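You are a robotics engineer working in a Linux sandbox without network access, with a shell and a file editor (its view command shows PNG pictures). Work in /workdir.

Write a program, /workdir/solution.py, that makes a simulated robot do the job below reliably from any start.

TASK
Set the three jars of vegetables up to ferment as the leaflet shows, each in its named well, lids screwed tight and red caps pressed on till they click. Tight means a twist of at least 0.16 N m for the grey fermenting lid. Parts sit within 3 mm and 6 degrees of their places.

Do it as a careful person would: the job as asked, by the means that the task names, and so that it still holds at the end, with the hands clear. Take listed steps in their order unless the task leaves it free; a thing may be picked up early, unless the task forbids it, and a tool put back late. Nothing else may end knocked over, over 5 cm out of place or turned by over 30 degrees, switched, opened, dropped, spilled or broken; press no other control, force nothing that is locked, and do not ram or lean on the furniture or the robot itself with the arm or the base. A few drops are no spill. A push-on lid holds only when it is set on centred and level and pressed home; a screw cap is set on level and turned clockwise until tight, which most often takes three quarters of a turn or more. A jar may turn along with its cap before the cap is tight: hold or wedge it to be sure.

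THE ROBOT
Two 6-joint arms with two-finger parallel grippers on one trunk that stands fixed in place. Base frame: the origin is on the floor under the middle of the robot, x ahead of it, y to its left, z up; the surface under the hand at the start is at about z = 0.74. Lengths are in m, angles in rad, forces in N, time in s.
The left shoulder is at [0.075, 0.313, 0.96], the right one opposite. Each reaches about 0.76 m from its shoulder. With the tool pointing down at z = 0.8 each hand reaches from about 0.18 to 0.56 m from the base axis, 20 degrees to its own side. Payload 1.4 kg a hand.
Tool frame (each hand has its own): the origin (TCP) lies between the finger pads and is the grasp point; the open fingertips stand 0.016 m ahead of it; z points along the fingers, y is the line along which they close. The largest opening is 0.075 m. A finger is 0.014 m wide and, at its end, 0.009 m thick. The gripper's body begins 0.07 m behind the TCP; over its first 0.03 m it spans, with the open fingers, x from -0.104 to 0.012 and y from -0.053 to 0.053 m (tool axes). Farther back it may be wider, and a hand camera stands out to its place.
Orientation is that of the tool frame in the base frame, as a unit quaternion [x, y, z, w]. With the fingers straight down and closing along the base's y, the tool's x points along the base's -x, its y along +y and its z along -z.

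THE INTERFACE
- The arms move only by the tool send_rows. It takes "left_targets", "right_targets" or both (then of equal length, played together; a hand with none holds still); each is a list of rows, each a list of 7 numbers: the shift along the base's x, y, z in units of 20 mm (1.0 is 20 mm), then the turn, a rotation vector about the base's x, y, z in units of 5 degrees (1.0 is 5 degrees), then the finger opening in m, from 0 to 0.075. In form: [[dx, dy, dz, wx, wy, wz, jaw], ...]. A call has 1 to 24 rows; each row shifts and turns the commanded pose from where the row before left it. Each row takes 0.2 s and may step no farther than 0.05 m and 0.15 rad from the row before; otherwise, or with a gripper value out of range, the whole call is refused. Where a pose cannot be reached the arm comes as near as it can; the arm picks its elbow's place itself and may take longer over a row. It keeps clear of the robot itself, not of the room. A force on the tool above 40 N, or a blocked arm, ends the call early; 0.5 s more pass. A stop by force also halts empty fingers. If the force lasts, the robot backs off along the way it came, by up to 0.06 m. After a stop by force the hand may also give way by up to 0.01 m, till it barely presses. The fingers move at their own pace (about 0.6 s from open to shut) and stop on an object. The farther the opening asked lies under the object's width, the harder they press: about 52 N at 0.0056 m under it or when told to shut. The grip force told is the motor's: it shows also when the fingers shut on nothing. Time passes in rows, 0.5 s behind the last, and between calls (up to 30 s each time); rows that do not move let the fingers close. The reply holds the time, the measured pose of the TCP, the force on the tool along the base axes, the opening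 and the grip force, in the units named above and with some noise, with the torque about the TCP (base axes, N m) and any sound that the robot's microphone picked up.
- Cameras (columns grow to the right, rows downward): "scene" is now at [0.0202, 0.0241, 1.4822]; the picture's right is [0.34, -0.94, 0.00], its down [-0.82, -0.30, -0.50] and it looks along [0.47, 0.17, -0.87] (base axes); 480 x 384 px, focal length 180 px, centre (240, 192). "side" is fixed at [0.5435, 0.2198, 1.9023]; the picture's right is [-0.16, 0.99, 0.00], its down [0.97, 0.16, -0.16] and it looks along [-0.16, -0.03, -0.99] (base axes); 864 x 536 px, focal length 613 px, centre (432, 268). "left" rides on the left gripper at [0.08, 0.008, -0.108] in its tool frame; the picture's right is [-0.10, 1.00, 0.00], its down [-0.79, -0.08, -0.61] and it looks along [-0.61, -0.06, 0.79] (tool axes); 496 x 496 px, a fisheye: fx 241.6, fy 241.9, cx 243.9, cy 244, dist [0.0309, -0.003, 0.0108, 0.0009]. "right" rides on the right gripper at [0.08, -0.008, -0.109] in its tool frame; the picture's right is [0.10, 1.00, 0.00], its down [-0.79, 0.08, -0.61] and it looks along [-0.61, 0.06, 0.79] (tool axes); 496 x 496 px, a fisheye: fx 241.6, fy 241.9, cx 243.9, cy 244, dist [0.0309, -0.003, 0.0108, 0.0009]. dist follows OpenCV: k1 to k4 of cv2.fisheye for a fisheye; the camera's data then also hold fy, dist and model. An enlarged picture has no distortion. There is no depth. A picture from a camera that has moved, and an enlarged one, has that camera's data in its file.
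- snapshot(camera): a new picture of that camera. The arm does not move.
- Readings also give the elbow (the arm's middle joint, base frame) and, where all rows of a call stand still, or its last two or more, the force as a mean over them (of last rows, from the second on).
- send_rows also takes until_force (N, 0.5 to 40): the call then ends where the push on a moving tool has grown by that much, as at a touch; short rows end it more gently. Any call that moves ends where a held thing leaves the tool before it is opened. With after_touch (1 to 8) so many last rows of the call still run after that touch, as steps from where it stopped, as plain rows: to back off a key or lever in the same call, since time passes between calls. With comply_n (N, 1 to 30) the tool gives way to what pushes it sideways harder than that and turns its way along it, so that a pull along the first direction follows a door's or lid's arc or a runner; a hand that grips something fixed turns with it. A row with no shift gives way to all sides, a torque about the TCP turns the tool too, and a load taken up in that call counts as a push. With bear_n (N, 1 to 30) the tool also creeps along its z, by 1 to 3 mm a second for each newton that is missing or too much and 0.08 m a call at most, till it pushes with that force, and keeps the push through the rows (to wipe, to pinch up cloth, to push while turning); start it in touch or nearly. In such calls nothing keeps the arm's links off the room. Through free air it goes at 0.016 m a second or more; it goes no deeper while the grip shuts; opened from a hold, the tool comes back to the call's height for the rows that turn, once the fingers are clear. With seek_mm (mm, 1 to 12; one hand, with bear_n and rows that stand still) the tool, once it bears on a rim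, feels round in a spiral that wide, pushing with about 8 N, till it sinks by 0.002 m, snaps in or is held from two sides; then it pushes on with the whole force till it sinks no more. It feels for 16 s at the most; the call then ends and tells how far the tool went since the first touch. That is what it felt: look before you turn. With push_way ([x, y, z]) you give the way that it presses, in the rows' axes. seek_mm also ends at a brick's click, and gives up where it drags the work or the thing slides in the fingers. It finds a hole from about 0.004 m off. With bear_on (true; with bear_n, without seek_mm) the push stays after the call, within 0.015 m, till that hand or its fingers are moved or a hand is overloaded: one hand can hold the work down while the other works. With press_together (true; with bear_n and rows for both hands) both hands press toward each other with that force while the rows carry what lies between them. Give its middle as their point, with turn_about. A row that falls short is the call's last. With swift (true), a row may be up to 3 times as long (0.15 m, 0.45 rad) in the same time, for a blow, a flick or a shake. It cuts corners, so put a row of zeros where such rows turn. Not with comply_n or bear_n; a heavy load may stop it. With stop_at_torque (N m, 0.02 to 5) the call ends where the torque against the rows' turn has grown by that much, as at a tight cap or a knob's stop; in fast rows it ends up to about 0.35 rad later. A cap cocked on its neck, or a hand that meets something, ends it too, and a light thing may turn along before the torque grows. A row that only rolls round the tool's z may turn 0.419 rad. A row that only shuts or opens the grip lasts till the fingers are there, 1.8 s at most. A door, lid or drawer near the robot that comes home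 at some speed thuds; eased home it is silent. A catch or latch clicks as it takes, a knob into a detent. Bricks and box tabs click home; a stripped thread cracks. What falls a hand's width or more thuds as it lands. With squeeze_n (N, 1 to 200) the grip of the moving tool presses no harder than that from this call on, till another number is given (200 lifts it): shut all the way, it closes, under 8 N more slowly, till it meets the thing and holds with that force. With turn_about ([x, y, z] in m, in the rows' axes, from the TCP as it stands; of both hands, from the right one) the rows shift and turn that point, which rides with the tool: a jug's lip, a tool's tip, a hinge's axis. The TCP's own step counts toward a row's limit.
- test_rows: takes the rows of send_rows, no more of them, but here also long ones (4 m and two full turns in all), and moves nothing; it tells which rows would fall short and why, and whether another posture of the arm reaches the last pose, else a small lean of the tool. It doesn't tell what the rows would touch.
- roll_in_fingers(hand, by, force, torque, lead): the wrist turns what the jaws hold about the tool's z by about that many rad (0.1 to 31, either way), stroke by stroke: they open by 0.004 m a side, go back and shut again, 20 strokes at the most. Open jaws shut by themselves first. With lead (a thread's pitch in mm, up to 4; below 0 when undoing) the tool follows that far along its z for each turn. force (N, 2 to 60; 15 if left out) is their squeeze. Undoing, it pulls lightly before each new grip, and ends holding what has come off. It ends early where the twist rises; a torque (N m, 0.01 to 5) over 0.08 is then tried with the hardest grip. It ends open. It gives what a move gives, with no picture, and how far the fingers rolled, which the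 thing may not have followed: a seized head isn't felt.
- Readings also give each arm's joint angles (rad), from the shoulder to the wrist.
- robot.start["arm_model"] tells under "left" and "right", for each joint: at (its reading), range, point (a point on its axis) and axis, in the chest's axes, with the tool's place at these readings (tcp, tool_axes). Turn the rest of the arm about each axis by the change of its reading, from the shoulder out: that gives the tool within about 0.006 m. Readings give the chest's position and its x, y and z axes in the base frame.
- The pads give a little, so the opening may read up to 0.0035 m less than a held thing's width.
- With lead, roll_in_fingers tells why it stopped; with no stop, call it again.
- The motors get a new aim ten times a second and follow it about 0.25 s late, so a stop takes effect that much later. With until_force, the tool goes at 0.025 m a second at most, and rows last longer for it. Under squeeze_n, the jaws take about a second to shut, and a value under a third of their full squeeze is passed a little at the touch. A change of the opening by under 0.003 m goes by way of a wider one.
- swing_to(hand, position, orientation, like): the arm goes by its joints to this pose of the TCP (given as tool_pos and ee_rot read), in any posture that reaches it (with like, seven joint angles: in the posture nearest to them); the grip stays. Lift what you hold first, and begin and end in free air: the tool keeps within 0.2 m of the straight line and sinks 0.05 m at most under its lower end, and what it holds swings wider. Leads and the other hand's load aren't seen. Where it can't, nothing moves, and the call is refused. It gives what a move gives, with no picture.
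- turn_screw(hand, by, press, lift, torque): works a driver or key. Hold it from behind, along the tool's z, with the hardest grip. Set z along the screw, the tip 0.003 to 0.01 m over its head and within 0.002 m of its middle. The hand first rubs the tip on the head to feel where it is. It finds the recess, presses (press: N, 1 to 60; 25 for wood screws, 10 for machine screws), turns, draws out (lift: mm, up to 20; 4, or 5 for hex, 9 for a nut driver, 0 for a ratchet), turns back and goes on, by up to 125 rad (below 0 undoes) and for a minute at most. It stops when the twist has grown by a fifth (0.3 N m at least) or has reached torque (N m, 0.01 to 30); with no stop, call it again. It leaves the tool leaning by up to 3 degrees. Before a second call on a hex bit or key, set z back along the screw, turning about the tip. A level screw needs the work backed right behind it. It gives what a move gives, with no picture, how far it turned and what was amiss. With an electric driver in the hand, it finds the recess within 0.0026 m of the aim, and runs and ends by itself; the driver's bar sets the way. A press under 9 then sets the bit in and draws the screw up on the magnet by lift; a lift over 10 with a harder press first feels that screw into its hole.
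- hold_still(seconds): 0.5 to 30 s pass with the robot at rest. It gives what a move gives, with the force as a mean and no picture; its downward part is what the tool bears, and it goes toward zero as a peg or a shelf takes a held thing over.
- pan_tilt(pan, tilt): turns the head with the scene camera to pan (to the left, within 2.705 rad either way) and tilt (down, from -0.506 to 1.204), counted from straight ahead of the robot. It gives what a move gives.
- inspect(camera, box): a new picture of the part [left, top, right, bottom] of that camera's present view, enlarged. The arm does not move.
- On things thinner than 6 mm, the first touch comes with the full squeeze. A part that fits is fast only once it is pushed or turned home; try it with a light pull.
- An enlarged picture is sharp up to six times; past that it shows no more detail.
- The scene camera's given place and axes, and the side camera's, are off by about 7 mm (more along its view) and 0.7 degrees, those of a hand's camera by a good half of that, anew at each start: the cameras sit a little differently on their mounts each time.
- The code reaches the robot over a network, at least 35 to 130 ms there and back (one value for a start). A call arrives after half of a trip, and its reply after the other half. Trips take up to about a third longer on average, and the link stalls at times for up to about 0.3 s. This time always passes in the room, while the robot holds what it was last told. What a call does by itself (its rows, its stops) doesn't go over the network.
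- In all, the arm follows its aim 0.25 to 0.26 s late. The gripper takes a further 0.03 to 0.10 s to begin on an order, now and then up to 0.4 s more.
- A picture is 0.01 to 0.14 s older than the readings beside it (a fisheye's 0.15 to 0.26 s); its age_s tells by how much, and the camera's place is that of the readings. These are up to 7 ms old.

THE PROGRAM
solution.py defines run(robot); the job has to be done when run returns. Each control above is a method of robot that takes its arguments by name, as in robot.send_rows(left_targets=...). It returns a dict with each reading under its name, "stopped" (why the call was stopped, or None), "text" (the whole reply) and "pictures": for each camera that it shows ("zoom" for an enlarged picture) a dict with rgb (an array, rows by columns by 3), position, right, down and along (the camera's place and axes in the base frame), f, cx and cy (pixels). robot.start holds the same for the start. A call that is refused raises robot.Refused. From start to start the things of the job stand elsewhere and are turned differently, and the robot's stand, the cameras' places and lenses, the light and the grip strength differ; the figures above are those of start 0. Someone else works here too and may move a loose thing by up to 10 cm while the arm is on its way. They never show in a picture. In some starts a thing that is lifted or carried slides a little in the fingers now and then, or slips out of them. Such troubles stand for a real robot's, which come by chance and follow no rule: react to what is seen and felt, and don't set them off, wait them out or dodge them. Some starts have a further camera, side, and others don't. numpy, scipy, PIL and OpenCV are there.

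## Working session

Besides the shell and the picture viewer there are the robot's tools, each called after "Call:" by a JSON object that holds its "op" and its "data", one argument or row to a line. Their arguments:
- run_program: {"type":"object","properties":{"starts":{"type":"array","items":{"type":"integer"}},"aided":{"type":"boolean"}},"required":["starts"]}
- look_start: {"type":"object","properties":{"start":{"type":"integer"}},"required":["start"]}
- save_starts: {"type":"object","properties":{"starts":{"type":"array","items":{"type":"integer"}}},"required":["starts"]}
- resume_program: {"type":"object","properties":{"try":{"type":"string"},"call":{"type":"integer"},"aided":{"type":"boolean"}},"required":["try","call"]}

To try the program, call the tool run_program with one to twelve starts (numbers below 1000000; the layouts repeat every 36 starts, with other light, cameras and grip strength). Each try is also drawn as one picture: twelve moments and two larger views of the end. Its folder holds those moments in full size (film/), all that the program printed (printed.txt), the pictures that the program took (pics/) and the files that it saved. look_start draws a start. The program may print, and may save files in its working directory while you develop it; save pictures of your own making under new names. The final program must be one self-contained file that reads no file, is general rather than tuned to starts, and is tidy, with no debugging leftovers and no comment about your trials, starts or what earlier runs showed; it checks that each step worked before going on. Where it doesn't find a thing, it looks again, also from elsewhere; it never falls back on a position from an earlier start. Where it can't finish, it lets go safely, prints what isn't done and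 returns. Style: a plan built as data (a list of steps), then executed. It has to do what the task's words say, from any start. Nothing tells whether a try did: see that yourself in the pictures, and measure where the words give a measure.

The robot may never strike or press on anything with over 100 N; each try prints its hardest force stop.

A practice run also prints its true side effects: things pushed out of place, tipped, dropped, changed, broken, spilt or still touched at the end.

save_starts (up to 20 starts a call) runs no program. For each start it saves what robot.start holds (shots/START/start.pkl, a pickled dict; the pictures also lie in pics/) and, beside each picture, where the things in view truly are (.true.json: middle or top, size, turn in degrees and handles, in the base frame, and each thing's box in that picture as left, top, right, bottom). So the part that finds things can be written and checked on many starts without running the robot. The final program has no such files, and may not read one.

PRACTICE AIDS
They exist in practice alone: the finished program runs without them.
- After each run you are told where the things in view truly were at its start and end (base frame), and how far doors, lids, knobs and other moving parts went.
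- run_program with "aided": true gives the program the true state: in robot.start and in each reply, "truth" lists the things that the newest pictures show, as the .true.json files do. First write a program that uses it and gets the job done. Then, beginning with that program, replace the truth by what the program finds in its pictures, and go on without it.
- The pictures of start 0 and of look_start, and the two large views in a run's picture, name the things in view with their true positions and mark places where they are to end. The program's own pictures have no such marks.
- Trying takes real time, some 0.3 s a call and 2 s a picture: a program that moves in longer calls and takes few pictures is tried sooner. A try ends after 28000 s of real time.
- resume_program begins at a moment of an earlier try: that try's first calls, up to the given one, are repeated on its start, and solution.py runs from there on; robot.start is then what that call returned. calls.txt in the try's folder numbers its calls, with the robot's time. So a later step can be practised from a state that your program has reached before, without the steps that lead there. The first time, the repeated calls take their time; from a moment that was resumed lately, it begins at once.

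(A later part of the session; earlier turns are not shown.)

```bash
cd /workdir/dev; cat src/40_sight.py
```

```text
# ---------------------------------------------------------------------------- seeing

class Look:
    """A picture, the way to locate its camera, and the colour that the table has in it."""

    def __init__(self, view, locate, table_tone):
        self.view, self.locate, self.table_tone, self.colours = view, locate, table_tone, {}

    def local(self, points):
        return carry(inverse(self.locate()[0]), points)

    def likeness(self, colour, points):
        """How much the picture has this colour at these points of the room, from 0 to 1."""
        if colour not in self.colours:
            vivid = norm(COLOURS[colour][:2])
            leeway = [0.07 + 0.17 * vivid, 0.07 + 0.17 * vivid, 0.24 + 0.3 * min(vivid, 0.6)]
            apart = (self.view.tone - self.table_tone - COLOURS[colour]) / leeway
            self.colours[colour] = np.exp(-0.5 * (apart ** 2).sum(-1)).astype(np.float32)
        return sample(self.colours[colour], self.view.project(self.local(points)))


@dataclass
class Fit:
    twist: np.ndarray
    information: np.ndarray
    pull: np.ndarray
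    share: float
    points: np.ndarray
    likeness: float = 0.0


class Sight:
    """Finds the things with the head's and the hands' cameras and keeps track of them."""

    FURNITURE = ("leaflet", "stand", "rack")
    PARTS = ("jar", "cap", "float", "weight", "lid", "airlock")

    def __init__(self, robot, belief, arms):
        self.robot, self.belief, self.arms = robot, belief, arms
        self.head = belief.add(spreads(7, 14, 0.7, 0.7))
        self.lens = {name: View(robot.start["pictures"][name]) for name in ("scene", *arms)}
        self.tones, self.table, self.aimed, self.mirages = {}, None, set(), []
        self.things = [Thing(belief, kind) for kind in self.FURNITURE]
        self.things += [Thing(belief, kind, name) for kind in ("well", "jar") for name in VEGETABLES]
        self.things += [Thing(belief, kind) for kind in self.PARTS[1:] for _ in VEGETABLES]

    def all(self, kind):
        return [thing for thing in self.things if thing.kind == kind]

    def one(self, kind, colour=None):
        return next(thing for thing in self.all(kind) if colour in (None, thing.colour))

    def placed(self):
        """The things whose place is known, with their poses."""
        return [(thing, thing.frame) for thing in self.things if thing.is_known()]

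    def lose(self, thing):
        """Forgets where a thing is, and with it all that sat on it."""
        thing.known, thing.parent, thing.home = False, None, False
        for other in self.things:
            if other.parent is thing:
                self.lose(other)

    def inside_table(self, points):
        """How far points lie inside the table's edges."""
        sides = unit(np.roll(self.table, -1, 0) - self.table)
        offsets = points[..., None, :2] - self.table
        return (sides[:, 0] * offsets[..., 1] - sides[:, 1] * offsets[..., 0]).min(-1)

    def table_points(self, step, margin=0.0):
        low, high = self.table.min(0), self.table.max(0)
        points = grid(np.arange(low[0], high[0], step), np.arange(low[1], high[1], step), [TABLE_Z])
        return points[self.inside_table(points) > margin]

    def cells(self, across, along):
        """The corners of the table's parts, when it is divided so; they overlap a little."""
        sides = sorted((self.table[1] - self.table[0], self.table[3] - self.table[0]), key=norm)
        sides = np.array(sides) / [[across], [along]]
        cells = grid(range(across), range(along))[:, None] + grid([-0.06, 1.06], [-0.06, 1.06])
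        return np.insert(self.table[0] + cells @ sides, 2, TABLE_Z, axis=-1)

    def onto_furniture(self, points):
        """Points of the table, lifted onto the stand or the rack where they lie under one."""
        for thing, frame in self.placed():
            if thing.kind in ("stand", "rack"):
                under = shape_distance(thing.shape, carry(inverse(frame), points + 0.008 * UP)) < 0
                points = points + under[:, None] * thing.shape.height * UP
        return points

    # ---- taking pictures

    def take(self, camera, box=None):
        if box is None:
            view = View(self.robot.snapshot(camera=camera)["pictures"][camera])
            self.lens[camera] = view
        else:
            view = View(self.robot.inspect(camera=camera, box=[float(edge) for edge in box])["pictures"]["zoom"])
        if camera == "scene":
            look = Look(view, lambda: self.belief.join(fixed(view.told), self.head), None)
        else:
            arm = self.arms[camera]
            arm.follow(view.told @ inverse(arm.camera_in_tool))
            look = Look(view, arm.locate_camera, None)
        if self.table is None:
            self.table = self.find_table(look)
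        points = look.local(self.table_points(0.012))
        tones = sample(view.tone, view.project(points))[view.shows(points)]
        tones = tones[(tones[:, 1] - tones[:, 0] > 0.1) & (tones[:, 2] > 4.0)]
        if len(tones) > 40:
            blue = tones[:, 1] - tones[:, 0]
            self.tones[camera] = np.median(tones[blue > 0.75 * np.percentile(blue, 80)], 0)
        look.table_tone = self.tones.get(camera, self.tones.get("scene"))
        return look

    def box_round(self, camera, points, least):
        """A box of the camera's shape round these points of its frame, at least that many pixels high."""
        lens = self.lens[camera]
        pixels = lens.project(points)
        shape = lens.size / lens.size[1]
        half = shape * min(max((np.ptp(pixels, axis=0) / shape).max(), least), 0.75 * lens.size[1]) / 2
        middle = np.clip((pixels.min(0) + pixels.max(0)) / 2, half, lens.size - half)
        return np.r_[middle - half, middle + half]

    @staticmethod
    def find_table(look):
        """Corners of the table, the large blue patch, counter-clockwise."""
        tone = cv2.GaussianBlur(look.view.tone, (0, 0), 1.0)
        blue = np.where(tone[..., 2] > np.percentile(tone[..., 2], 35), tone[..., 1] - tone[..., 0], -1)
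        patch = (blue > np.percentile(blue, 97) - 0.12).astype(np.uint8)
        patch = cv2.morphologyEx(cv2.morphologyEx(patch, cv2.MORPH_OPEN, np.ones((3, 3))), cv2.MORPH_CLOSE, np.ones((7, 7)))
        _, labels, stats, _ = cv2.connectedComponentsWithStats(patch)
        if len(stats) < 2:
            raise Trouble("the table is not in view")
        camera = look.locate()[0]
        rays = look.view.rays(np.argwhere(labels == 1 + stats[1:, cv2.CC_STAT_AREA].argmax())[:, ::-1]) @ camera[:3, :3].T
        points = camera[:2, 3] + rays[:, :2] * (TABLE_Z - camera[2, 3]) / rays[:, 2:]
        corners = cv2.boxPoints(cv2.minAreaRect(points.astype(np.float32))).astype(float)
        return corners[np.argsort(np.arctan2(*(corners - corners.mean(0)).T[::-1]))]

    # ---- measuring things that are roughly known

    def unhidden(self, look, points, others):
        """Which of these points of the room the picture shows, given the other things."""
        camera = look.locate()[0]
        shown = look.view.shows(carry(inverse(camera), points))
        middle, eye = points.mean(0), camera[:3, 3]
        reach, way = norm(points - middle, axis=1).max() + 0.11, unit(eye - middle)
        for other, frame in others:
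            if other.shape.prism or norm(np.cross(frame[:3, 3] - middle, way)) < reach:
                local = carry(inverse(frame), np.r_[points, [eye]])
                shown &= ~hidden_by(other.shape, local[:-1], local[-1])
        return shown

    @staticmethod
    def is_veiled(look, thing, others):
        """Whether a thing is seen through the wall of a clear one, other than its own base."""
        ray = np.linspace(thing.middle, look.locate()[0][:3, 3], 60)
        return any(shape_distance(other.shape, carry(inverse(frame), ray)).min() < 0.003 for other, frame in others
                   if other.kind in ("jar", "airlock") and other is not thing.parent and not thing.shape.prism)

    def visible_outline(self, look, shape, frame, others):
        """The rows of a shape's outline that show with it at this pose, and their share of all."""
        eye = (inverse(frame) @ look.locate()[0])[:3, 3]
        rows = outline(shape, eye, 2.5 * norm(eye) / look.view.focal[0])
        shown = self.unhidden(look, carry(frame, rows[:, :3]), others)
        return rows[shown], shown.mean()

    def fit(self, look, thing, frame, prior, others):
        """Fits a thing's outline, starting from this pose in the room."""
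        camera = look.locate()[0]
        seen = inverse(camera) @ frame
        rows = self.visible_outline(look, thing.shape, frame, others)[0]
        twist = search_outline(look.view, seen, rows, prior) if len(rows) >= 10 else np.zeros(6)
        fit = Fit(*fit_outline(look.view, seen, lambda at: self.visible_outline(look, thing.shape, camera @ at, others)[0],
                               twist, prior, (2.0, 1.3, 1.0)))
        if thing.shape.dye and not (thing.known and thing.parent):
            points = carry(frame @ nudge(fit.twist), np.array(thing.shape.dye) * MM)
            likeness = look.likeness(thing.colour, points)[self.unhidden(look, points, others)]
            if len(likeness) > 3:
                fit.likeness = likeness.mean()
                fit.share *= min((0.65 if thing.known else 0.4) + 2 * fit.likeness, 1.0)
        return fit

    def absorb(self, look, seen, slopes, fit, doubt=1.0):
        """Takes a fit in, no firmer than the outline's model deserves."""
        points = carry(seen, fit.points)
        middle, size = points.mean(0), norm(points.std(0))
        blur = doubt * np.hypot(0.3 * norm(middle) / look.view.focal[0], 0.12 * MM)
        floor = np.diag([blur ** 2] * 3 + [(1.5 * blur / size) ** 2] * 3)
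        floor[:3, :3] += np.outer(middle, middle) * (0.7 * blur / size) ** 2
        about = adjoint(inverse(seen) @ pose(middle))
        damping = np.linalg.inv(np.eye(6) + fit.information @ about @ floor @ about.T)
        self.belief.absorb(slopes, damping @ fit.information, damping @ fit.pull)

    def measure(self, look, thing, placed):
        """Whether a thing is where it is thought to be, or close by; None if the picture cannot tell."""
        others = [entry for entry in placed if entry[0] is not thing]
        frame = thing.frame
        seen, slopes = relative(thing.locate(), look.locate())
        rows, showing = self.visible_outline(look, thing.shape, frame, others)
        if len(rows) < 16 or (showing < 0.3 and not thing.shape.prism):
            return None
        fit = self.fit(look, thing, frame, self.belief.spread(slopes), others)
        if fit.share < 0.7 and showing > 0.5:
            play = slopes[:, thing.part] * thing.play
            wider = self.fit(look, thing, frame, self.belief.spread(slopes) + play @ play.T, others)
            if wider.share > max(fit.share + 0.15, 0.6):
                self.belief.loosen(thing.part, thing.play)
                fit = wider
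        if fit.share < 0.45:
            plain = showing > 0.7 and len(rows) > 30 and not self.is_veiled(look, thing, others)
            return False if plain and fit.share * fit.likeness < 0.15 else None
        self.absorb(look, seen, slopes, fit, (1.0 if fit.share > 0.65 else 3.0) * (5 if thing.kind in ("rack", "leaflet") else 1))
        return True

    def register(self, look, placed):
        """Lays the outlines of all things on the picture at once, where the camera's place is too vague."""
        world, middles = [np.zeros((0, 6))], []
        for thing, frame in placed:
            if thing.kind not in ("rack", "leaflet") and not thing.in_hand():
                rows = self.visible_outline(look, thing.shape, frame, [entry for entry in placed if entry[0] is not thing])[0]
                world.append(np.c_[carry(frame, rows[:, :3]), rows[:, 3:] @ frame[:3, :3].T])
                middles += [(len(rows) * (thing.kind != "stand"), thing)]
        world = np.concatenate(world)
        if len(world) < 60:
            return
        frame, moves = max(middles, key=lambda entry: entry[0])[1].locate()
        moves = np.r_[(adjoint(pose(-frame[:3, 3])) @ moves)[:3], 0 * moves[3:]]
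        seen, slopes = relative((np.eye(4), moves), look.locate())
        prior, flow = self.belief.spread(slopes), look.view.flow(seen, world[::10, :3])
        if np.einsum("nij,jk,nik->", flow, prior, flow) / len(flow) < 6 ** 2:
            return
        twist = search_outline(look.view, seen, world, prior)
        fit = Fit(*fit_outline(look.view, seen, lambda at: world[look.view.shows(carry(at, world[:, :3]))],
                               twist, prior, (4.0, 3.0, 2.0, 1.5)))
        if fit.share > 0.3:
            self.absorb(look, seen, slopes, fit, 5.0)

    def observe(self, look, things):
        """Measures these things in one picture; tells of each whether it is there."""
        self.register(look, self.placed())
        verdicts = {}
        for thing in things:
            if thing.is_known():
                verdicts[thing] = self.measure(look, thing, self.placed())
        return verdicts

    # ---- finding things anew

    def scan(self, look, thing, places, stance):
        """The best of these places for a thing in one stance: a list of (score, pose)."""
        shape, camera = thing.shape, look.locate()[0]
        places = places[look.view.shows(look.local(places + (stance @ [0, 0, shape.height / 2, 1])[:3]))]
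        colour = np.ones(len(places))
        if shape.dye:
            dye = carry(stance, np.array(shape.dye) * MM)
            for some in (dye[::len(dye) // 3], dye):
                colour = look.likeness(thing.colour, places[:, None] + some).mean(1) if len(places) else colour
                places, colour = places[colour > 0.2], colour[colour > 0.2]
        if not len(places):
            return []
        best = np.argsort(-colour)[:400 if shape.prism else None]
        places, colour = places[best], colour[best]
        frames = pose(places) @ stance
        eyes = (inverse(frames) @ camera)[:, :3, 3]
        facing, usual = np.arctan2(eyes[:, 1], eyes[:, 0]), np.median(eyes, 0)
        turned = frames @ spin((facing - np.arctan2(usual[1], usual[0])) * (not shape.prism))
        rows = outline(shape, usual, 2 * MM)
        points, pixels, normals = look.view.trace(inverse(camera) @ turned, rows[::max(len(rows) // 60, 1)])
        shown = look.view.shows(points)
        blur = max((2.4 if shape.prism else 1.6) * MM * look.view.focal[0] / norm(usual), 1.0)
        score = (look.view.support(pixels, normals, blur) * shown).sum(1) / np.maximum(shown.sum(1), 0.8 * shown.shape[1])
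        score *= np.minimum(0.3 + 1.4 * colour, 1)
        found = []
        while score.max() > 0.15 and len(found) < 6:
            found.append((score.max(), frames[score.argmax()]))
            score[norm(places - places[score.argmax()], axis=1) < (0.05 if shape.prism else 0.012)] = 0
        return found

    def discover(self, looks, rests, wanted, trials):
        """Looks for these like things, by trials of (places, stance), and takes the best fits for them."""
        shape, placed, fits = wanted[0].shape, self.placed(), []
        finds = [(score, look, frame) for look, rest in zip(looks, rests) for trial in trials
                 for score, frame in self.scan(rest, wanted[0], *trial)]
        for score, look, frame in sorted(finds, key=lambda find: -find[0]):
            rivals = sum(norm((fit[2] - frame) @ [0, 0, shape.height / 2, 1]) < 0.03 for fit in fits)
            if len(fits) < 8 * len(wanted) and rivals < 5 and self.is_vacant(shape, frame, placed):
                about = adjoint(pose(axes=frame[:3, :3].T)) * self.table_spread(shape, frame, 4, 3)
                fit = self.fit(look, wanted[0], frame, about @ about.T, placed)
                showing = self.visible_outline(look, shape, frame, placed)[1]
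                fits.append((fit.share * min(showing + 0.35, 1.0) * min(0.6 + 1.2 * score, 1.0), look, frame @ nudge(fit.twist)))
        waiting = list(wanted)
        for merit, look, frame in sorted(fits, key=lambda fit: -fit[0]):
            if waiting and merit > (0.45 if shape.dye else 0.55) and self.is_vacant(shape, frame, self.placed()):
                self.lay(waiting[-1], frame, 25)
                self.adopt(look, waiting.pop())

    @staticmethod
    def table_spread(shape, frame, across, twirl):
        """Spread of something that rests on the table; upright round things have no turn to speak of."""
        return spreads(across, 0.3, 0.2, twirl if shape.prism or lean(frame) > 1 else 0.0)

    def lay(self, thing, frame, across):
        """Takes a thing to rest on the table, to within so many mm."""
        thing.put(None, frame, self.table_spread(thing.shape, frame, across, 5), self.table_spread(thing.shape, frame, 10, 6))

    def adopt(self, look, thing):
        """Ties a thing that was just found to the picture that it was found in."""
        seen, slopes = relative(thing.locate(), look.locate())
        play = slopes[:, thing.part] * thing.play / 8
        others = [entry for entry in self.placed() if entry[0] is not thing]
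        self.absorb(look, seen, slopes, self.fit(look, thing, thing.frame, play @ play.T + 1e-8 * np.eye(6), others))

    @staticmethod
    def is_vacant(shape, frame, placed):
        """Whether a shape at this pose would leave the known things their room."""
        core = [(0, 0, shape.height / 2 / MM)] + [point for radius, bottom, top in shape.bodies
                                                  for point in ring(0.7 * radius, (bottom + top) / 2, 6)]
        core = carry(frame, np.array(core) * MM)
        return all(shape_distance(other.shape, carry(inverse(at), core)).min() > 0 for other, at in placed)

    def missing(self, kind):
        """Groups of like things of a kind whose place is not known."""
        lost = [thing for thing in self.all(kind) if not thing.known]
        return [[thing for thing in lost if thing.colour == colour] for colour in dict.fromkeys(t.colour for t in lost)]

    def unexplained(self, look):
        """A picture with only those lines left that lie on the table and belong to no known thing."""
        free = look.view.silhouette(look.local(np.c_[self.table, np.full(4, TABLE_Z)]))
        for thing, frame in self.placed():
            if thing.kind != "well":
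                free &= ~look.view.silhouette(look.local(carry(frame, hull_of(thing.shape))))
        return Look(look.view.only(free), look.locate, look.table_tone)

    def promising(self, looks, thing, places, height):
        """The places over which a picture shows the thing's colour or, for a clear one, edges unaccounted for."""
        points, keep = places + height * UP, np.zeros(len(places), bool)
        for look in looks:
            local = look.local(points)
            if thing.shape.dye:
                aside = thing.shape.bodies[0][0] * 0.7 * MM * np.array(ring(1, 0, 3))
                likely = look.likeness(thing.colour, points[:, None] + aside).mean(1) > 0.15
            else:
                blur = 7 * MM * look.view.focal[0] / np.median(local[:, 2].clip(0.1))
                likely = sample(cv2.GaussianBlur(norm(look.view.lines, axis=2), (0, 0), blur), look.view.project(local)) > 0.17
            keep |= likely & look.view.shows(local)
        for kind, place in self.mirages:
            keep &= (kind != thing.kind) | (norm(places[:, :2] - place[:2], axis=1) > 0.02)
        return places[keep]

    def search(self, looks, kinds, near=None):
        """Finds what is missing of these kinds, standing or fallen over, in these pictures."""
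        for wanted in [group for kind in kinds for group in self.missing(kind)]:
            thing, shape = wanted[0], wanted[0].shape
            rests = looks if shape.dye else [self.unexplained(look) for look in looks]
            places = self.table_points(0.008 if shape.prism else 0.0035)
            if near is not None:
                places = places[norm(places[:, :2] - near[:2], axis=1) < 0.2]
            if shape.prism:
                trials = [(places, stance) for stance in spin(span(0.7 if thing.kind == "leaflet" else np.pi / 2, 0.05))]
            else:
                places = self.onto_furniture(places)
                height = shape.dye[0][2] * MM if shape.dye else 0.65 * shape.height
                trials = [(self.promising(rests, thing, places, height), np.eye(4))]
            if thing.kind in ("jar", "airlock", "float"):
                radius = shape.bodies[-1][0] * MM
                lying = pose([-shape.height / 2, 0, radius], turn([0, np.pi / 2, 0]))
                places = self.promising(rests, thing, places[::2], radius)
                trials += [(places, stance) for stance in spin(np.arange(12 if thing.kind == "float" else 24) * np.pi / 12) @ lying]
            self.discover(looks, rests, wanted, trials)

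    def name_wells(self, looks):
        """Gives each well of the stand the vegetable whose colour its floor has."""
        stand = self.one("stand")
        seats = pose([[0, step * WELL_PITCH, WELL_FLOOR] for step in (-1, 0, 1)])
        floors = carry(stand.frame @ seats, np.array(ring(8, 0)) * MM)
        likeness = np.max([[(look.likeness(name, floors) * look.view.shows(look.local(floors))).mean(1)
                            for name in VEGETABLES] for look in looks], 0)
        order = max(itertools.permutations(range(3)), key=lambda order: likeness[range(3), order].sum())
        if np.sort(likeness[range(3), order])[1] < 0.15:
            raise Trouble("the wells' colours are not to be seen")
        for name, index in zip(VEGETABLES, order):
            self.one("well", name).put(stand, seats[index], spreads(0.15, 0.1, 0.1), np.zeros(6))

    def survey(self):
        """Checks all things with the head's camera and looks for the missing; the arms must be aside."""
        camera = self.take("scene").locate()[0]
        stand = self.one("stand")
        before = stand.frame

        def zoom(corners):
            return self.take("scene", self.box_round("scene", carry(inverse(camera), np.r_[corners, corners + 0.08 * UP]), 70))

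        whole = zoom(self.cells(1, 1)[0])
        for thing, there in self.observe(whole, [self.one(kind) for kind in self.FURNITURE]).items():
            thing.known = there is not False
        self.search([whole], self.FURNITURE)
        if not stand.known:
            raise Trouble("the stand is not to be seen")
        if (stand.frame.T @ before)[0, 0] < 0:
            stand.rest = stand.rest @ spin(np.pi)
        looks = [zoom(corners) for corners in self.cells(2, 3)]
        if not self.one("well").known:
            self.name_wells(looks)
        verdicts = [self.observe(look, self.things) for look in looks]
        for thing in self.things:
            said = [verdict.get(thing) for verdict in verdicts]
            if (thing.parent is None or thing.kind == "cap") and not thing.shape.prism and False in said and True not in said:
                self.lose(thing)
        self.search(looks, self.PARTS)

    # ---- the hands' cameras

    def hand_look(self, side, box=None):
        """A picture of a hand's camera in which the gripper itself is left out."""
        arm = self.arms[side]
        if side not in self.aimed:
            self.aim_camera(arm)
        look = self.take(side, box)
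        tool = relative(arm.locate(), look.locate())[0]
        for corners in (on_finger(FINGER_HULL, arm.opening, 1), on_finger(FINGER_HULL, arm.opening, -1), np.array(PALM_HULL) * MM):
            look.view.open[look.view.silhouette(carry(tool, corners))] = 0
        return look

    def aim_camera(self, arm):
        """Learns from the open fingertips how a hand's camera sits on its mount."""
        rows = finger_outline(arm.opening)
        look = self.take(arm.side, self.box_round(arm.side, carry(inverse(arm.camera_in_tool), rows[:, :3]), 200))
        seen, slopes = relative(arm.locate(), look.locate())
        prior = self.belief.spread(slopes)
        twist = search_outline(look.view, seen, rows, prior)
        fit = Fit(*fit_outline(look.view, seen, lambda at: rows, twist, prior, (4.0, 3.0, 2.0, 1.3, 1.0)))
        if fit.share > 0.7:
            self.absorb(look, seen, slopes, fit)
            self.aimed.add(arm.side)

    def glance(self, side):
        """Measures all that a hand's whole picture shows; gives the picture and the verdicts."""
        look = self.hand_look(side)
        eye = look.locate()[0][:3, 3]
        near = [thing for thing, frame in self.placed()
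                if thing.kind not in ("rack", "leaflet") and norm(frame[:3, 3] - eye) < 0.5]
        plainness = {"stand": 0, "well": 2, "jar": 2, "airlock": 3}
        return look, self.observe(look, sorted(near, key=lambda thing: (plainness.get(thing.kind, 1), norm(thing.middle - eye))))

    def comb(self, side, corners):
        """Looks for all that is missing in a hand's enlarged picture of a part of the table."""
        self.glance(side)
        camera = self.arms[side].locate_camera()[0]
        look = self.hand_look(side, self.box_round(side, carry(inverse(camera), corners), 120))
        self.search([look], self.PARTS, corners.mean(0))

    def peer(self, side, things, context=()):
        """Measures these things in an enlarged picture of a hand's camera."""
        camera = self.arms[side].locate_camera()[0]
        points = np.concatenate([carry(thing.frame, outline(thing.shape, (inverse(thing.frame) @ camera)[:3, 3], 0.004)[:, :3])
                                 for thing in things])
        points = (points[:, None] + 0.01 * np.r_[np.eye(3), -np.eye(3)]).reshape(-1, 3)
        look = self.hand_look(side, self.box_round(side, carry(inverse(camera), points), 120))
        return self.observe(look, [*context, *things])
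```

```bash
cd /workdir/dev; cat src/50_arm.py src/60_planner.py
```

```text
# ---------------------------------------------------------------------------- moving

WIDE_OPEN = 0.075
GRASP_POINT = np.array([0.0, 0.0, 0.011])


class Arm(ArmModel):
    """Drives one arm, leading each joint by as much as friction and weight hold it back."""

    FRICTION = np.array([0.07, 0.25, 0.1, 0.45, 0.45, 0.45]) * DEG
    STIFFNESS = np.array([300.0, 290.0, 290.0, 12.0, 12.0, 8.0])
    SAG_CHANGE = np.r_[np.array([0.08, 0.15, 0.15, 0.3, 0.25, 0.2]) * DEG, [0.7 * MM] * 3]
    JITTER = 0.8 * MM

    def __init__(self, robot, belief, side):
        super().__init__(belief, side, robot.start)
        self.robot, self.reply = robot, robot.start
        self.aim = self.read_tool(robot.start)
        self.sag, self.sag_cov = np.zeros(9), 4 * np.diag(self.SAG_CHANGE ** 2)
        self.jaw, self.held, self.part = WIDE_OPEN, None, None
        self.aim_lost = self.parked = self.clicked = False

    def send(self, aims):
        """Sends the commanded pose through these poses."""
        for first in range(0, len(aims), 24):
            poses = np.concatenate([[self.aim], aims[first:first + 24]])
            turns = rotvec_of(poses[1:, :3, :3] @ np.swapaxes(poses[:-1, :3, :3], 1, 2))
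            rows = np.c_[np.diff(poses[:, :3, 3], axis=0) / 0.02, turns / (5 * DEG), np.full(len(turns), self.jaw)]
            self.reply = self.robot.send_rows(**{self.side + "_targets": rows.round(7).tolist()})
            self.aim, self.opening = poses[-1], self.reply[self.side + "_grip_width"]
            self.follow(self.read_tool(self.reply))
            self.clicked |= any(sound in self.reply["text"].lower() for sound in ("click", "snap"))
            if self.reply["stopped"]:
                self.aim, self.aim_lost = self.aim_for(self.joints), True
                raise Hindered(f"the {self.side} arm was stopped: {self.reply['stopped']}")

    def aim_for(self, joints):
        """The pose to command for these joints: they sag, and the tool as a whole stays a little off."""
        return pose(self.sag[6:]) @ chain(self.side, joints + self.sag[:6])[2]

    def grip(self, jaw):
        self.jaw = float(jaw)
        self.send([self.aim])
        self.sag_cov += np.diag(self.SAG_CHANGE ** 2) / 2

    def slopes(self, joints, point):
        """How a point of the tool moves, and the tool turns, with each joint: (..., joint, 6)."""
        points, axes, tool = chain(self.side, joints)
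        return np.concatenate([np.cross(axes, (tool @ [*point, 1])[..., None, :3] - points), axes], -1)

    def paced(self, corners, pace):
        """Joints row by row along these corners, starting and ending gently."""
        corners = np.array([self.joints, *corners])
        fine = np.concatenate([np.linspace(a, b, 12, endpoint=False) for a, b in zip(corners, corners[1:])] + [corners[-1:]])
        shifts = norm(np.diff(chain(self.side, fine)[2][:, :3, 3], axis=0), axis=1)
        rows = np.r_[0, np.cumsum(np.maximum(shifts / pace, abs(np.diff(fine, axis=0)).sum(1) / min(5 * pace, 0.13)))]
        count = int(np.ceil(rows[-1] + 1.5))
        weights = np.minimum(np.minimum(0.45 * np.arange(1, count + 1), 0.25 * np.arange(count, 0, -1) ** 1.3), 1.0)
        while weights.sum() < rows[-1]:
            weights = np.insert(weights, len(weights) // 2, 1.0)
        marks = np.cumsum(weights) / weights.sum() * rows[-1]
        return np.stack([np.interp(marks, rows, column) for column in fine.T], 1)

    def drive(self, path, free=True, press=0.0):
        """Plays joints row by row, pressing straight down with this force (one, or one for each row).

        In free air, what is left over corrects the later commands.
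        """
        start, resting, sense, commands = self.joints, self.joints, np.zeros(6), []
        for joints in path:
            ahead = joints - resting
            moves = (abs(ahead) > 0.25 * self.FRICTION) | (ahead * sense > 1e-5)
            sense, resting = np.where(moves, np.sign(ahead), sense), np.where(moves, joints, resting)
            commands.append(resting + self.FRICTION * sense)
        true = np.array(path) + self.bent(np.array(path))
        commands = np.array(commands) - np.reshape(press, (-1, 1)) * self.slopes(true, GRASP_POINT)[..., 2] / self.STIFFNESS
        aimed = solve_joints(self.side, pose(-self.sag[6:]) @ self.aim) - self.sag[:6]
        ramp = np.linspace(aimed, commands[0], int(abs(commands[0] - aimed).sum() / 0.14) + 2)[1:]
        self.parked = False
        self.send(self.aim_for(np.r_[ramp, commands[1:], commands[-1:]]))
        if free and norm((chain(self.side, path[-1])[2] - chain(self.side, self.joints)[2])[:3, 3]) > 0.02 + 0.03 * self.aim_lost:
            raise Hindered(f"the {self.side} arm did not get where it should")
        if free and self.aim_lost:
            self.aim, self.aim_lost = self.aim_for(self.joints + self.FRICTION * sense), False
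        elif free:
            self.learn_sag(resting - self.joints, sense != 0, norm(resting - start))

    def learn_sag(self, miss, moved, way):
        per_shift = np.linalg.pinv(self.slopes(self.joints, np.zeros(3)).T)[:, :3]
        slopes = np.c_[np.eye(6), per_shift]
        noise = per_shift @ per_shift.T * self.JITTER ** 2 + np.diag((0.4 * self.FRICTION + ~moved) ** 2)
        self.sag_cov += np.diag(self.SAG_CHANGE ** 2) * min(0.03 + way, 1.0)
        gain = self.sag_cov @ slopes.T @ np.linalg.inv(slopes @ self.sag_cov @ slopes.T + noise)
        self.sag += gain @ miss.clip(-0.03, 0.03)
        self.sag_cov -= gain @ slopes @ self.sag_cov

    def travel(self, corners, pace=0.04):
        self.drive(self.paced(corners, pace))

    def line_to(self, tool):
        """Joints along the straight way to a true tool pose."""
        here = self.frame
        shares = np.linspace(0, 1, 5)[1:, None]
        axes = turn(shares * rotvec_of(tool[:3, :3] @ here[:3, :3].T)) @ here[:3, :3]
        corners = self.joints_for(pose(here[:3, 3] + shares * (tool - here)[:3, 3], axes))
        if joint_room(corners).min() < -0.08:
            raise Hindered(f"the {self.side} arm does not reach")
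        return corners

    def glide(self, tool, pace=0.012, free=True):
        """Moves straight to a true tool pose."""
        self.drive(self.paced(self.line_to(tool), pace), free)

    def rise(self, height):
        """Lifts the hand straight up, as far as it reaches."""
        tools = raised(self.frame, np.linspace(height, 0, 8, endpoint=False))
        able = joint_room(self.joints_for(tools)) > -0.03
        if able.any():
            self.glide(tools[able.argmax()])

    def shift(self, way, point, free=True):
        """Shifts a point of the tool a little with the stiff joints alone; the wrist stays put."""
        slopes = self.slopes(self.joints + self.bent(self.joints), point)[:3, :3]
        step = np.linalg.solve(slopes @ slopes.T + 0.015 ** 2 * np.eye(3), slopes @ way)
        shares = np.linspace(0, 1, int(norm(way) / 0.004) + 2)[1:, None]
        self.drive(self.joints + shares * np.r_[step, 0, 0, 0], free)

    def settle(self, tool, point, within):
        """Corrects until a point of the tool is where this pose would have it; gives what is left."""
        if norm(rotvec_of(tool[:3, :3] @ self.frame[:3, :3].T)) > 1.2 * DEG:
            self.glide(tool)
        for _ in range(3):
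            miss = carry(tool - self.frame, point)
            if norm(miss * [1, 1, 0.6]) < within:
                break
            self.shift(miss, point)
        return norm(carry(tool - self.frame, point))

    def bear(self, force, joints):
        """Presses straight down from these joints, at which the hand just touches."""
        self.drive([joints] * 3, False, np.linspace(force / 2, force, 3))

    def rest(self):
        """Takes the strain off a hand whose load touches something."""
        for _ in range(3):
            self.drive([self.joints], False)
            if norm(self.felt()[0]) < 6:
                break

    def felt(self):
        """The force on the tool and the torque about its grasp point."""
        force = np.array(self.reply[self.side + "_wrist_force"])
        return force, self.reply[self.side + "_torque"] - np.cross(self.frame[:3, :3] @ GRASP_POINT, force)

    def doubt(self, joints, thing):
        """How far off the tool may be at these joints, against a thing."""
        return np.sqrt(np.trace(self.belief.spread(relative(self.locate(joints), thing.locate())[1][:3])))


# ---------------------------------------------------------------------------- planning

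# Balls (x, y, z, radius) in mm that fill out a finger, and the rest of the hand with its camera.
FINGER_BALLS = ((3, 3.5, 12.5, 3.5), (-3, 3.5, 12.5, 3.5), (2.5, 4, 3, 4), (-6, 4, 3, 4), (-14, 4, 3, 4), (2, 4.5, -9, 4.5),
                (-11, 4.5, -9, 4.5), (-24, 4.5, -9, 4.5), (0, 7, -22, 7), (-19, 7, -22, 7), (-39, 6, -22, 6), (-3, 10, -36, 10),
                (-25, 10, -36, 10), (-47, 9, -36, 9), (-68, 7, -36, 7), (-7, 15, -52, 15), (-35, 15, -52, 15),
                (-64, 14, -54, 14), (-93, 12, -56, 12))
HAND_BALLS = (*((x, y, -74, 18) for x in (-88, -60, -32, -5) for y in (-38, -13, 13, 38)), (-44, 0, -110, 31), (-44, 0, -140, 31),
              (-44, 0, -175, 36), (5, 0, -122, 14), (30, 0, -122, 12), (55, 0, -122, 12), (83, 0, -123, 18))


def room_from_robot(side, points):
    """Distance from points to the shelf that carries the arms and to the foot of this arm."""
    x, y, z = np.moveaxis(points, -1, 0)
    shelf = np.stack([x - 0.172, abs(y) - 0.44, abs(z - 0.849) - 0.019], -1)
    foot = np.stack([np.hypot(x - ARM_FOOT[side][0], y - ARM_FOOT[side][1]) - 0.068, abs(z - 0.96) - 0.1], -1)
    return np.minimum(*(norm(over.clip(0), axis=-1) + over.max(-1).clip(None, 0) for over in (shelf, foot)))


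@dataclass(frozen=True)
class Part:
    """How one kind of part is held and where it goes; heights are in the frame of what it goes onto."""
    kind: str
    onto: str
    width: float       # between the fingers
    grasp: float       # height of the grasp point on the part
    mouth: float       # where its foot first meets what it goes onto
    release: float     # where its foot is when it is pressed or let go
    seat: float        # where its foot ends up
    leeway: float      # how freely the hand may lean while it fits the part
    press: float       # force that seats it; none if it is let go just over its place
    wider: float       # how far the fingers open to let it go
    play: tuple        # how closely it then sits: across and up in mm, tilt in degrees
    short: float = 0   # how far the grasp point stays short of the part's axis

    @property
    def opening(self):
        return min(self.width + 0.02, WIDE_OPEN)

    @property
    def hover(self):
        """How far over its grasp the open hand is clear of the part."""
        return max(SHAPES[self.kind].height - self.grasp, 0.016) + 0.024

    def held_at(self, heading, tilt):
        """The tool's pose in the frame of the part that it holds."""
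        return spin(heading) @ pose([-self.short, 0, self.grasp], pointing(0.0, tilt)) @ pose(-GRASP_POINT)


PARTS = {part.kind: part for part in (
    Part("jar", "well", 0.0573, 0.074, 0.0177, 0.0, 0.0, 40 * DEG, 4.0, 0.015, (1.2, 0.3, 0.2)),
    Part("weight", "jar", 0.0137, 0.025, 0.105, 0.076, 0.072, 20 * DEG, 0.0, 0.005, (1.0, 1.0, 1.0)),
    Part("lid", "jar", 0.0594, 0.009, 0.105, 0.095, 0.092, 15 * DEG, 8.0, 0.015, (0.4, 1.0, 0.4)),
    Part("airlock", "lid", 0.0338, 0.054, 0.028, 0.015, 0.013, 18 * DEG, 15.0, 0.015, (0.5, 1.5, 1.0)),
    Part("float", "airlock", 0.021, 0.026, 0.068, 0.050, 0.025, 30 * DEG, 0.0, 0.008, (1.5, 1.0, 1.0)),
    Part("cap", "airlock", 0.0408, 0.0085, 0.068, 0.061, 0.059, 20 * DEG, 8.0, 0.015, (0.5, 1.5, 1.0)))}
# At the end of its reach, the arm takes a part high up and with the very tips, just to bring it nearer.
FAR_GRIPS = {kind: replace(PARTS[kind], short=0.005, **grip) for kind, grip in (
    ("jar", {"grasp": 0.078}), ("weight", {}), ("lid", {"width": 0.022, "grasp": 0.024}),
    ("airlock", {"grasp": 0.062}), ("float", {}), ("cap", {}))}
THREAD_PITCH = 0.003
TIGHT_TWIST = 0.3      # as read, with the wrist's own friction in it
TILTS = np.arange(-60, 81, 5) * DEG
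FAR_TILTS = np.arange(40, 81, 1.5) * DEG
BEST_TILT = 14 * DEG


def tilt_and_heading(tool):
    """What pointing() would need to give these tool axes."""
    return np.arctan2(-tool[2, 0], -tool[2, 2]), np.arctan2(-tool[0, 1], tool[1, 1])


@dataclass
class Move:
    """One carrying of a part: by which arm, held how, and to which spot of the table, if not home."""
    cost: float
    arm: Arm
    thing: Thing
    part: Part
    grasp: np.ndarray
    spot: np.ndarray = None


class Planner:
    """Chooses grasps and ways that reach and keep clear of all that is known."""

    FAR = 0.06

    def __init__(self, sight):
        self.sight, self.grudges = sight, []

    def obstacles(self, *but):
        return [(thing.shape, frame) for thing, frame in self.sight.placed()
                if thing not in but and thing.kind != "well" and not thing.in_hand()]

    def obstacles_later(self, thing):
        """What will stand in the way when it is a thing's turn."""
        kinds = list(PARTS)[:list(PARTS).index(thing.kind) + 1]
        obstacles = self.obstacles(thing, *(other for kind in kinds[:-1] for other in self.sight.all(kind)))
        for well in self.sight.all("well"):
            frames = {"well": well.frame}
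            for kind in kinds:
                frames[kind] = raised(frames[PARTS[kind].onto], PARTS[kind].seat)
                obstacles.append((SHAPES[kind], frames[kind]))
        return obstacles

    def gaps(self, arm, joints, opening, obstacles, load=None):
        """The least room round hand, arm and load at each of these joints."""
        links, tool = arm.links_at(joints)
        fingers, hand = np.array(FINGER_BALLS), np.array(HAND_BALLS) * MM
        load = np.zeros((0, 3)) if load is None else load
        centres = np.r_[on_finger(fingers[:, :3], opening, 1), on_finger(fingers[:, :3], opening, -1), hand[:, :3], load]
        _, axes, told_tool = chain(arm.side, joints)
        from_robot = room_from_robot(arm.side, carry(told_tool, centres))
        motor = links[:, 4] + 0.06 * axes[:, 4]
        forearm = np.linspace(links[:, 3], links[:, 2], 7, axis=1)
        centres = np.concatenate([carry(tool, centres), motor[:, None], forearm], 1)
        radii = np.r_[np.tile(fingers[:, 3] * MM, 2), hand[:, 3], np.zeros(len(load)), np.full(8, 0.037)]
        at_tips = np.r_[np.tile(fingers[:, 2] > 0, 2), np.zeros(len(radii) - 2 * len(fingers))]
        far_edge = self.sight.table[np.argsort(self.sight.table[:, 0])[2:]]
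        wall = np.interp(centres[..., 1], *far_edge[np.argsort(far_edge[:, 1])].T[::-1]) + 0.01 - centres[..., 0]
        room = (np.minimum(centres[..., 2] - TABLE_Z + 0.008 * at_tips, wall) - radii).clip(None, self.FAR)
        room[:, :-8] = np.minimum(room[:, :-8], from_robot - radii[:-8])
        for shape, frame in obstacles:
            hull = carry(frame, hull_of(shape))
            low, high = hull.min(0) - self.FAR, hull.max(0) + self.FAR
            near = (centres[..., 2] < high[2]) & (abs(centres[..., 0] - (low[0] + high[0]) / 2) < (high[0] - low[0]) / 2) \
                & (abs(centres[..., 1] - (low[1] + high[1]) / 2) < (high[1] - low[1]) / 2)
            distance = shape_distance(shape, carry(inverse(frame), centres[near])) - radii[np.nonzero(near)[1]]
            room[near] = np.minimum(room[near], distance)
        return room.min(1)

    def costs(self, arm, tools, heights, opening, obstacles, fold=0.0):
        """What it costs to have the tool at these poses and these heights over them; inf where it can't.

        An arm whose elbow folds by less than fold is unsteady.
        """
        joints = arm.joints_for(raised(tools[..., None, :, :], heights))
        room = joint_room(joints).min(-1)
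        cost = 6 * (0.15 - room).clip(0) + 0.12 * abs(joints[..., 0, 4:]).sum(-1)
        cost += 10 * (fold + FOREARM_BEND - joints[..., 0, 2]).clip(0) ** 2
        for side, tool in self.grudges:
            apart = norm((tools - tool)[..., :3, :] * [[1.3, 1.3, 1.3, 30], [1.3, 1.3, 1.3, 30], [1.3, 1.3, 1.3, 0]], axis=(-2, -1))
            cost += 2.0 * np.exp(-apart ** 2) * (side == arm.side)
        cost[room < 0] = np.inf
        able = np.isfinite(cost)
        if able.any():
            gap = self.gaps(arm, joints[able].reshape(-1, 6), opening, obstacles).reshape(-1, len(heights)).min(1)
            cost[able] += np.where(gap > 1.5 * MM, 1.5 * (1 - gap / 0.012).clip(0) ** 2, np.inf)
        return cost

    def headings(self, arm, frame):
        """Headings round a part, in its frame, from which the fingers close level."""
        if lean(frame) > 1:
            return np.arctan2(frame[2, 1], frame[2, 0]) + np.array([0, np.pi])
        away = frame[:3, :3].T @ (frame[:3, 3] - ARM_FOOT[arm.side])
        return np.arctan2(away[1], away[0]) + np.radians([0, 7, -7, *range(15, 136, 15), *range(-15, -136, -15)])

    def grasps(self, arm, thing, frame, part=None, tilts=None, obstacles=None):
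        """For each tilt, the cost and the grasp that are best to take a thing from this pose or leave it there."""
        part = part or PARTS[thing.kind]
        tilts = tilts if tilts is not None else FAR_TILTS if part.short else TILTS
        grasps = part.held_at(self.headings(arm, frame)[None], tilts[:, None])
        heights = np.linspace(0, part.hover, 3)
        cost = self.costs(arm, frame @ grasps, heights, part.opening, obstacles or self.obstacles(thing), 0.65)
        best = np.arange(len(tilts)), cost.argmin(1)
        return cost[best] + ((tilts - BEST_TILT) / (70 * DEG)) ** 2, grasps[best]

    def fittings(self, arm, thing, base, tilts=TILTS):
        """For each tilt, the cost and the grasp that are best to fit a part onto its base."""
        part = PARTS[thing.kind]
        grasps = part.held_at(self.headings(arm, base.frame)[None], tilts[:, None])
        low = max(part.release, part.mouth - part.grasp + 0.014)
        heights = np.array([low, (low + part.mouth) / 2 + 0.012, part.mouth + 0.025])
        cost = self.costs(arm, base.frame @ grasps, heights, min(part.width + 0.012, WIDE_OPEN), self.obstacles(thing), 1.0)
        best = np.arange(len(tilts)), cost.argmin(1)
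        return cost[best] + ((tilts - BEST_TILT) / part.leeway) ** 2, grasps[best]

    def stroke(self, arm, lid):
        """The tilt, and the first and last heading, of the widest clockwise turn of the hand on a lid."""
        away = lid.frame[:3, 3] - ARM_FOOT[arm.side]
        headings = np.arctan2(away[1], away[0]) + span(100 * DEG, 10 * DEG)
        tilts = np.radians([14, 20, 8, 26, 32])
        tools = pose(lid.frame[:3, 3]) @ PARTS["lid"].held_at(headings[None], tilts[:, None])
        able = self.costs(arm, tools, np.array([-0.004, 0.003]), WIDE_OPEN, self.obstacles(lid)) < 1.2
        middle = len(headings) // 2
        before, after = able[:, middle:].cumprod(1).sum(1), able[:, middle::-1].cumprod(1).sum(1)
        best = (before + after - 0.3 * abs(tilts - BEST_TILT) / DEG).argmax()
        if before[best] + after[best] < 6:
            raise Hindered("there is no room to turn the lid")
        return tilts[best], headings[middle + before[best] - 1], headings[middle - after[best] + 1]

    def free_spots(self, thing, taker, giver, obstacles, tilt=0.0):
        """Free spots of the table, those first that the taker and the giver, leaning so, reach most easily."""
        spots = self.sight.table_points(0.015, 0.05)
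        away = [(spots - ARM_FOOT[arm.side]) * [1, 1, 0] for arm in (taker, giver)]
        before = spots - 0.15 * unit(away[1]) + (0.08 * np.cos(tilt) - 0.03) * UP
        room, camera_room = np.min([shape_distance(shape, carry(inverse(frame), np.r_[spots + 0.01 * UP, before]))
                                    for shape, frame in obstacles], 0).reshape(2, -1)
        room -= thing.shape.bodies[-1][0] * MM
        cost = 25 * (0.07 - room).clip(0) + 6 * (abs(norm(away[0], axis=1) - 0.41) - 0.07).clip(0)
        cost += 3 * (abs(norm(away[1], axis=1) - 0.4 - 0.15 * tilt) - 0.08).clip(0)
        cost += 60 * (0.035 - camera_room).clip(0) * (tilt > 0.7)
        cost += 10 * (0.28 - spots[:, 0]).clip(0) + 0.5 * norm(spots - thing.middle, axis=1)
        chosen = []
        for index in np.argsort(cost):
            if room[index] > 0.022 and len(chosen) < 8 and all(norm(spots[index] - spot) > 0.05 for spot in chosen):
                chosen.append(spots[index])
        return chosen

    def relays(self, giver, thing, part, picks, taker, onward=0.0, later=()):
        """Moves that take a thing, with these costs and grasps, to spots where the taker can get it."""
        tilt = tilt_and_heading(picks[1][picks[0].argmin()])[0]
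        for spot in self.free_spots(thing, taker, giver, self.obstacles(thing) + list(later), tilt):
            again = (self.grasps(taker, thing, pose(spot), obstacles=later)[0] + onward).min()
            there = picks[0] + self.grasps(giver, thing, pose(spot), part)[0]
            yield Move(there.min() + again, giver, thing, part, picks[1][there.argmin()], spot)

    def best_move(self, things, base):
        """The easiest next move toward having one of these like things on the base."""
        arms, part = list(self.sight.arms.values()), PARTS[things[0].kind]
        fits = {arm: self.fittings(arm, things[0], base) for arm in arms}
        taker = min(arms, key=lambda arm: fits[arm][0].min())
        if things[0].parent is base:
            cost, grasps = fits[taker]
            return Move(cost.min(), taker, things[0], part, grasps[cost.argmin()])
        moves, picks = [], {}
        for thing, arm in itertools.product(things, arms):
            cost, grasps = picks[arm, thing, part] = self.grasps(arm, thing, thing.frame)
            both = cost + fits[arm][0]
            moves.append(Move(both.min(), arm, thing, part, grasps[both.argmin()]))
            if cost.min() > 2.0 and lean(thing.frame) < 1:
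                cost, grasps = self.grasps(arm, thing, thing.frame, FAR_GRIPS[part.kind])
                picks[arm, thing, FAR_GRIPS[part.kind]] = cost + 0.7, grasps
        onward = fits[taker][0] + 1.0 + 0.6 * (part.kind == "airlock")
        for way, pick in sorted(picks.items(), key=lambda entry: entry[1][0].min()):
            if pick[0].min() + onward.min() < min(move.cost for move in moves):
                moves += self.relays(*way, pick, taker, onward)
        return min(moves, key=lambda move: move.cost)

    def way_out(self, thing):
        """A move that takes a thing from where the growing stacks would hem it in, if it needs one."""
        arms, later = list(self.sight.arms.values()), self.obstacles_later(thing)
        places = pose(0.009 * np.array(ring(1, 0, 4))) @ thing.frame
        hemmed, place = max(((min(self.grasps(arm, thing, place, obstacles=later)[0].min() for arm in arms), place)
                             for place in places), key=lambda entry: entry[0])
        if hemmed < 1.6 or min(self.grasps(arm, thing, place)[0].min() for arm in arms) + 0.8 >= hemmed:
            return None
        moves = [move for arm in arms for picks in [self.grasps(arm, thing, thing.frame)] if picks[0].min() < hemmed - 0.8
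                 for move in self.relays(arm, thing, PARTS[thing.kind], picks, self.sight.arms["left"], later=later)]
        return min((move for move in moves if move.cost < hemmed), key=lambda move: move.cost, default=None)

    def viewpoint(self, point):
        """An arm and a pose of its tool from which the hand's camera looks down on a point of the table."""
        best = np.inf, None, None
        for arm in self.sight.arms.values():
            tilts = np.radians([15, 25, 5, 35, 45, -5, -15])
            tools = pose(point, pointing(self.headings(arm, pose(point))[None], tilts[:, None])) @ pose(-0.2 * UP)
            cost = self.costs(arm, tools, np.array([-0.02, 0.0]), WIDE_OPEN, self.obstacles(), 0.5) + abs(tilts[:, None] - BEST_TILT)
            best = min(best, (cost.min(), arm, tools.reshape(-1, 4, 4)[cost.argmin()]), key=lambda choice: choice[0])
        return best[1:]

    def route(self, arm, goal, tolerance=0.016):
        """Corners of a way to these joints that keeps clear, rising and drawing in as needed."""
        obstacles, opening, load = self.obstacles(), max(arm.opening, arm.jaw), None
        if arm.held:
            load = carry(inverse(arm.frame) @ arm.held.frame, hull_of(arm.held.shape))
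        ends = np.array([arm.joints, goal])
        end_gaps = self.gaps(arm, ends, opening, obstacles, load)
        end_tools = arm.links_at(ends)[1]
        wanted = 0.022 + (0.0 if arm.side in self.sight.aimed else 0.03)

        def lack(start, end):
            joints = np.linspace(start, end, int(abs(end - start).max() / 0.035) + 3)
            tools = arm.links_at(joints)[1]
            gone = norm(tools[:, None, :3, 3] - end_tools[:, :3, 3], axis=2)
            need = np.minimum((end_gaps - 0.002 + 0.2 * gone).min(1), wanted)
            spill = 0.0
            if arm.held and arm.held.kind == "jar":
                spill = 0.1 * (lean(tools @ inverse(arm.frame) @ arm.held.frame).max() - 0.2)
            return max((need - self.gaps(arm, joints, opening, obstacles, load)).max(), spill, 0.0)

        def lifts(end, tool):
            inward = unit((ARM_FOOT[arm.side] - tool[:3, 3]) * [1, 1, 0])
            steps = grid([0.03, 0.06, 0.1, 0.14, 0.19], [0, 0.05, 0.1, 0.17]) @ np.array([UP, inward])
            joints = arm.joints_for(pose(steps) @ tool)
            able = joint_room(joints) > 0.02
            return [(0.0, 0.0, end)] + [(lack(end, lift), norm(step), lift) for lift, step in zip(joints[able], steps[able])]

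        pairs = itertools.product(*(lifts(end, tool) for end, tool in zip(ends, end_tools)))
        best = np.inf, None
        for up, down in sorted(pairs, key=lambda pair: 50 * max(pair[0][0], pair[1][0]) + pair[0][1] + pair[1][1]):
            if max(up[0], down[0]) < best[0]:
                best = min(best, (max(up[0], down[0], lack(up[2], down[2])), [up[2], down[2], goal]), key=lambda way: way[0])
            if best[0] < 0.001:
                break
        if best[0] > tolerance:
            raise Hindered(f"the {arm.side} arm finds no clear way")
        return best[1]
```

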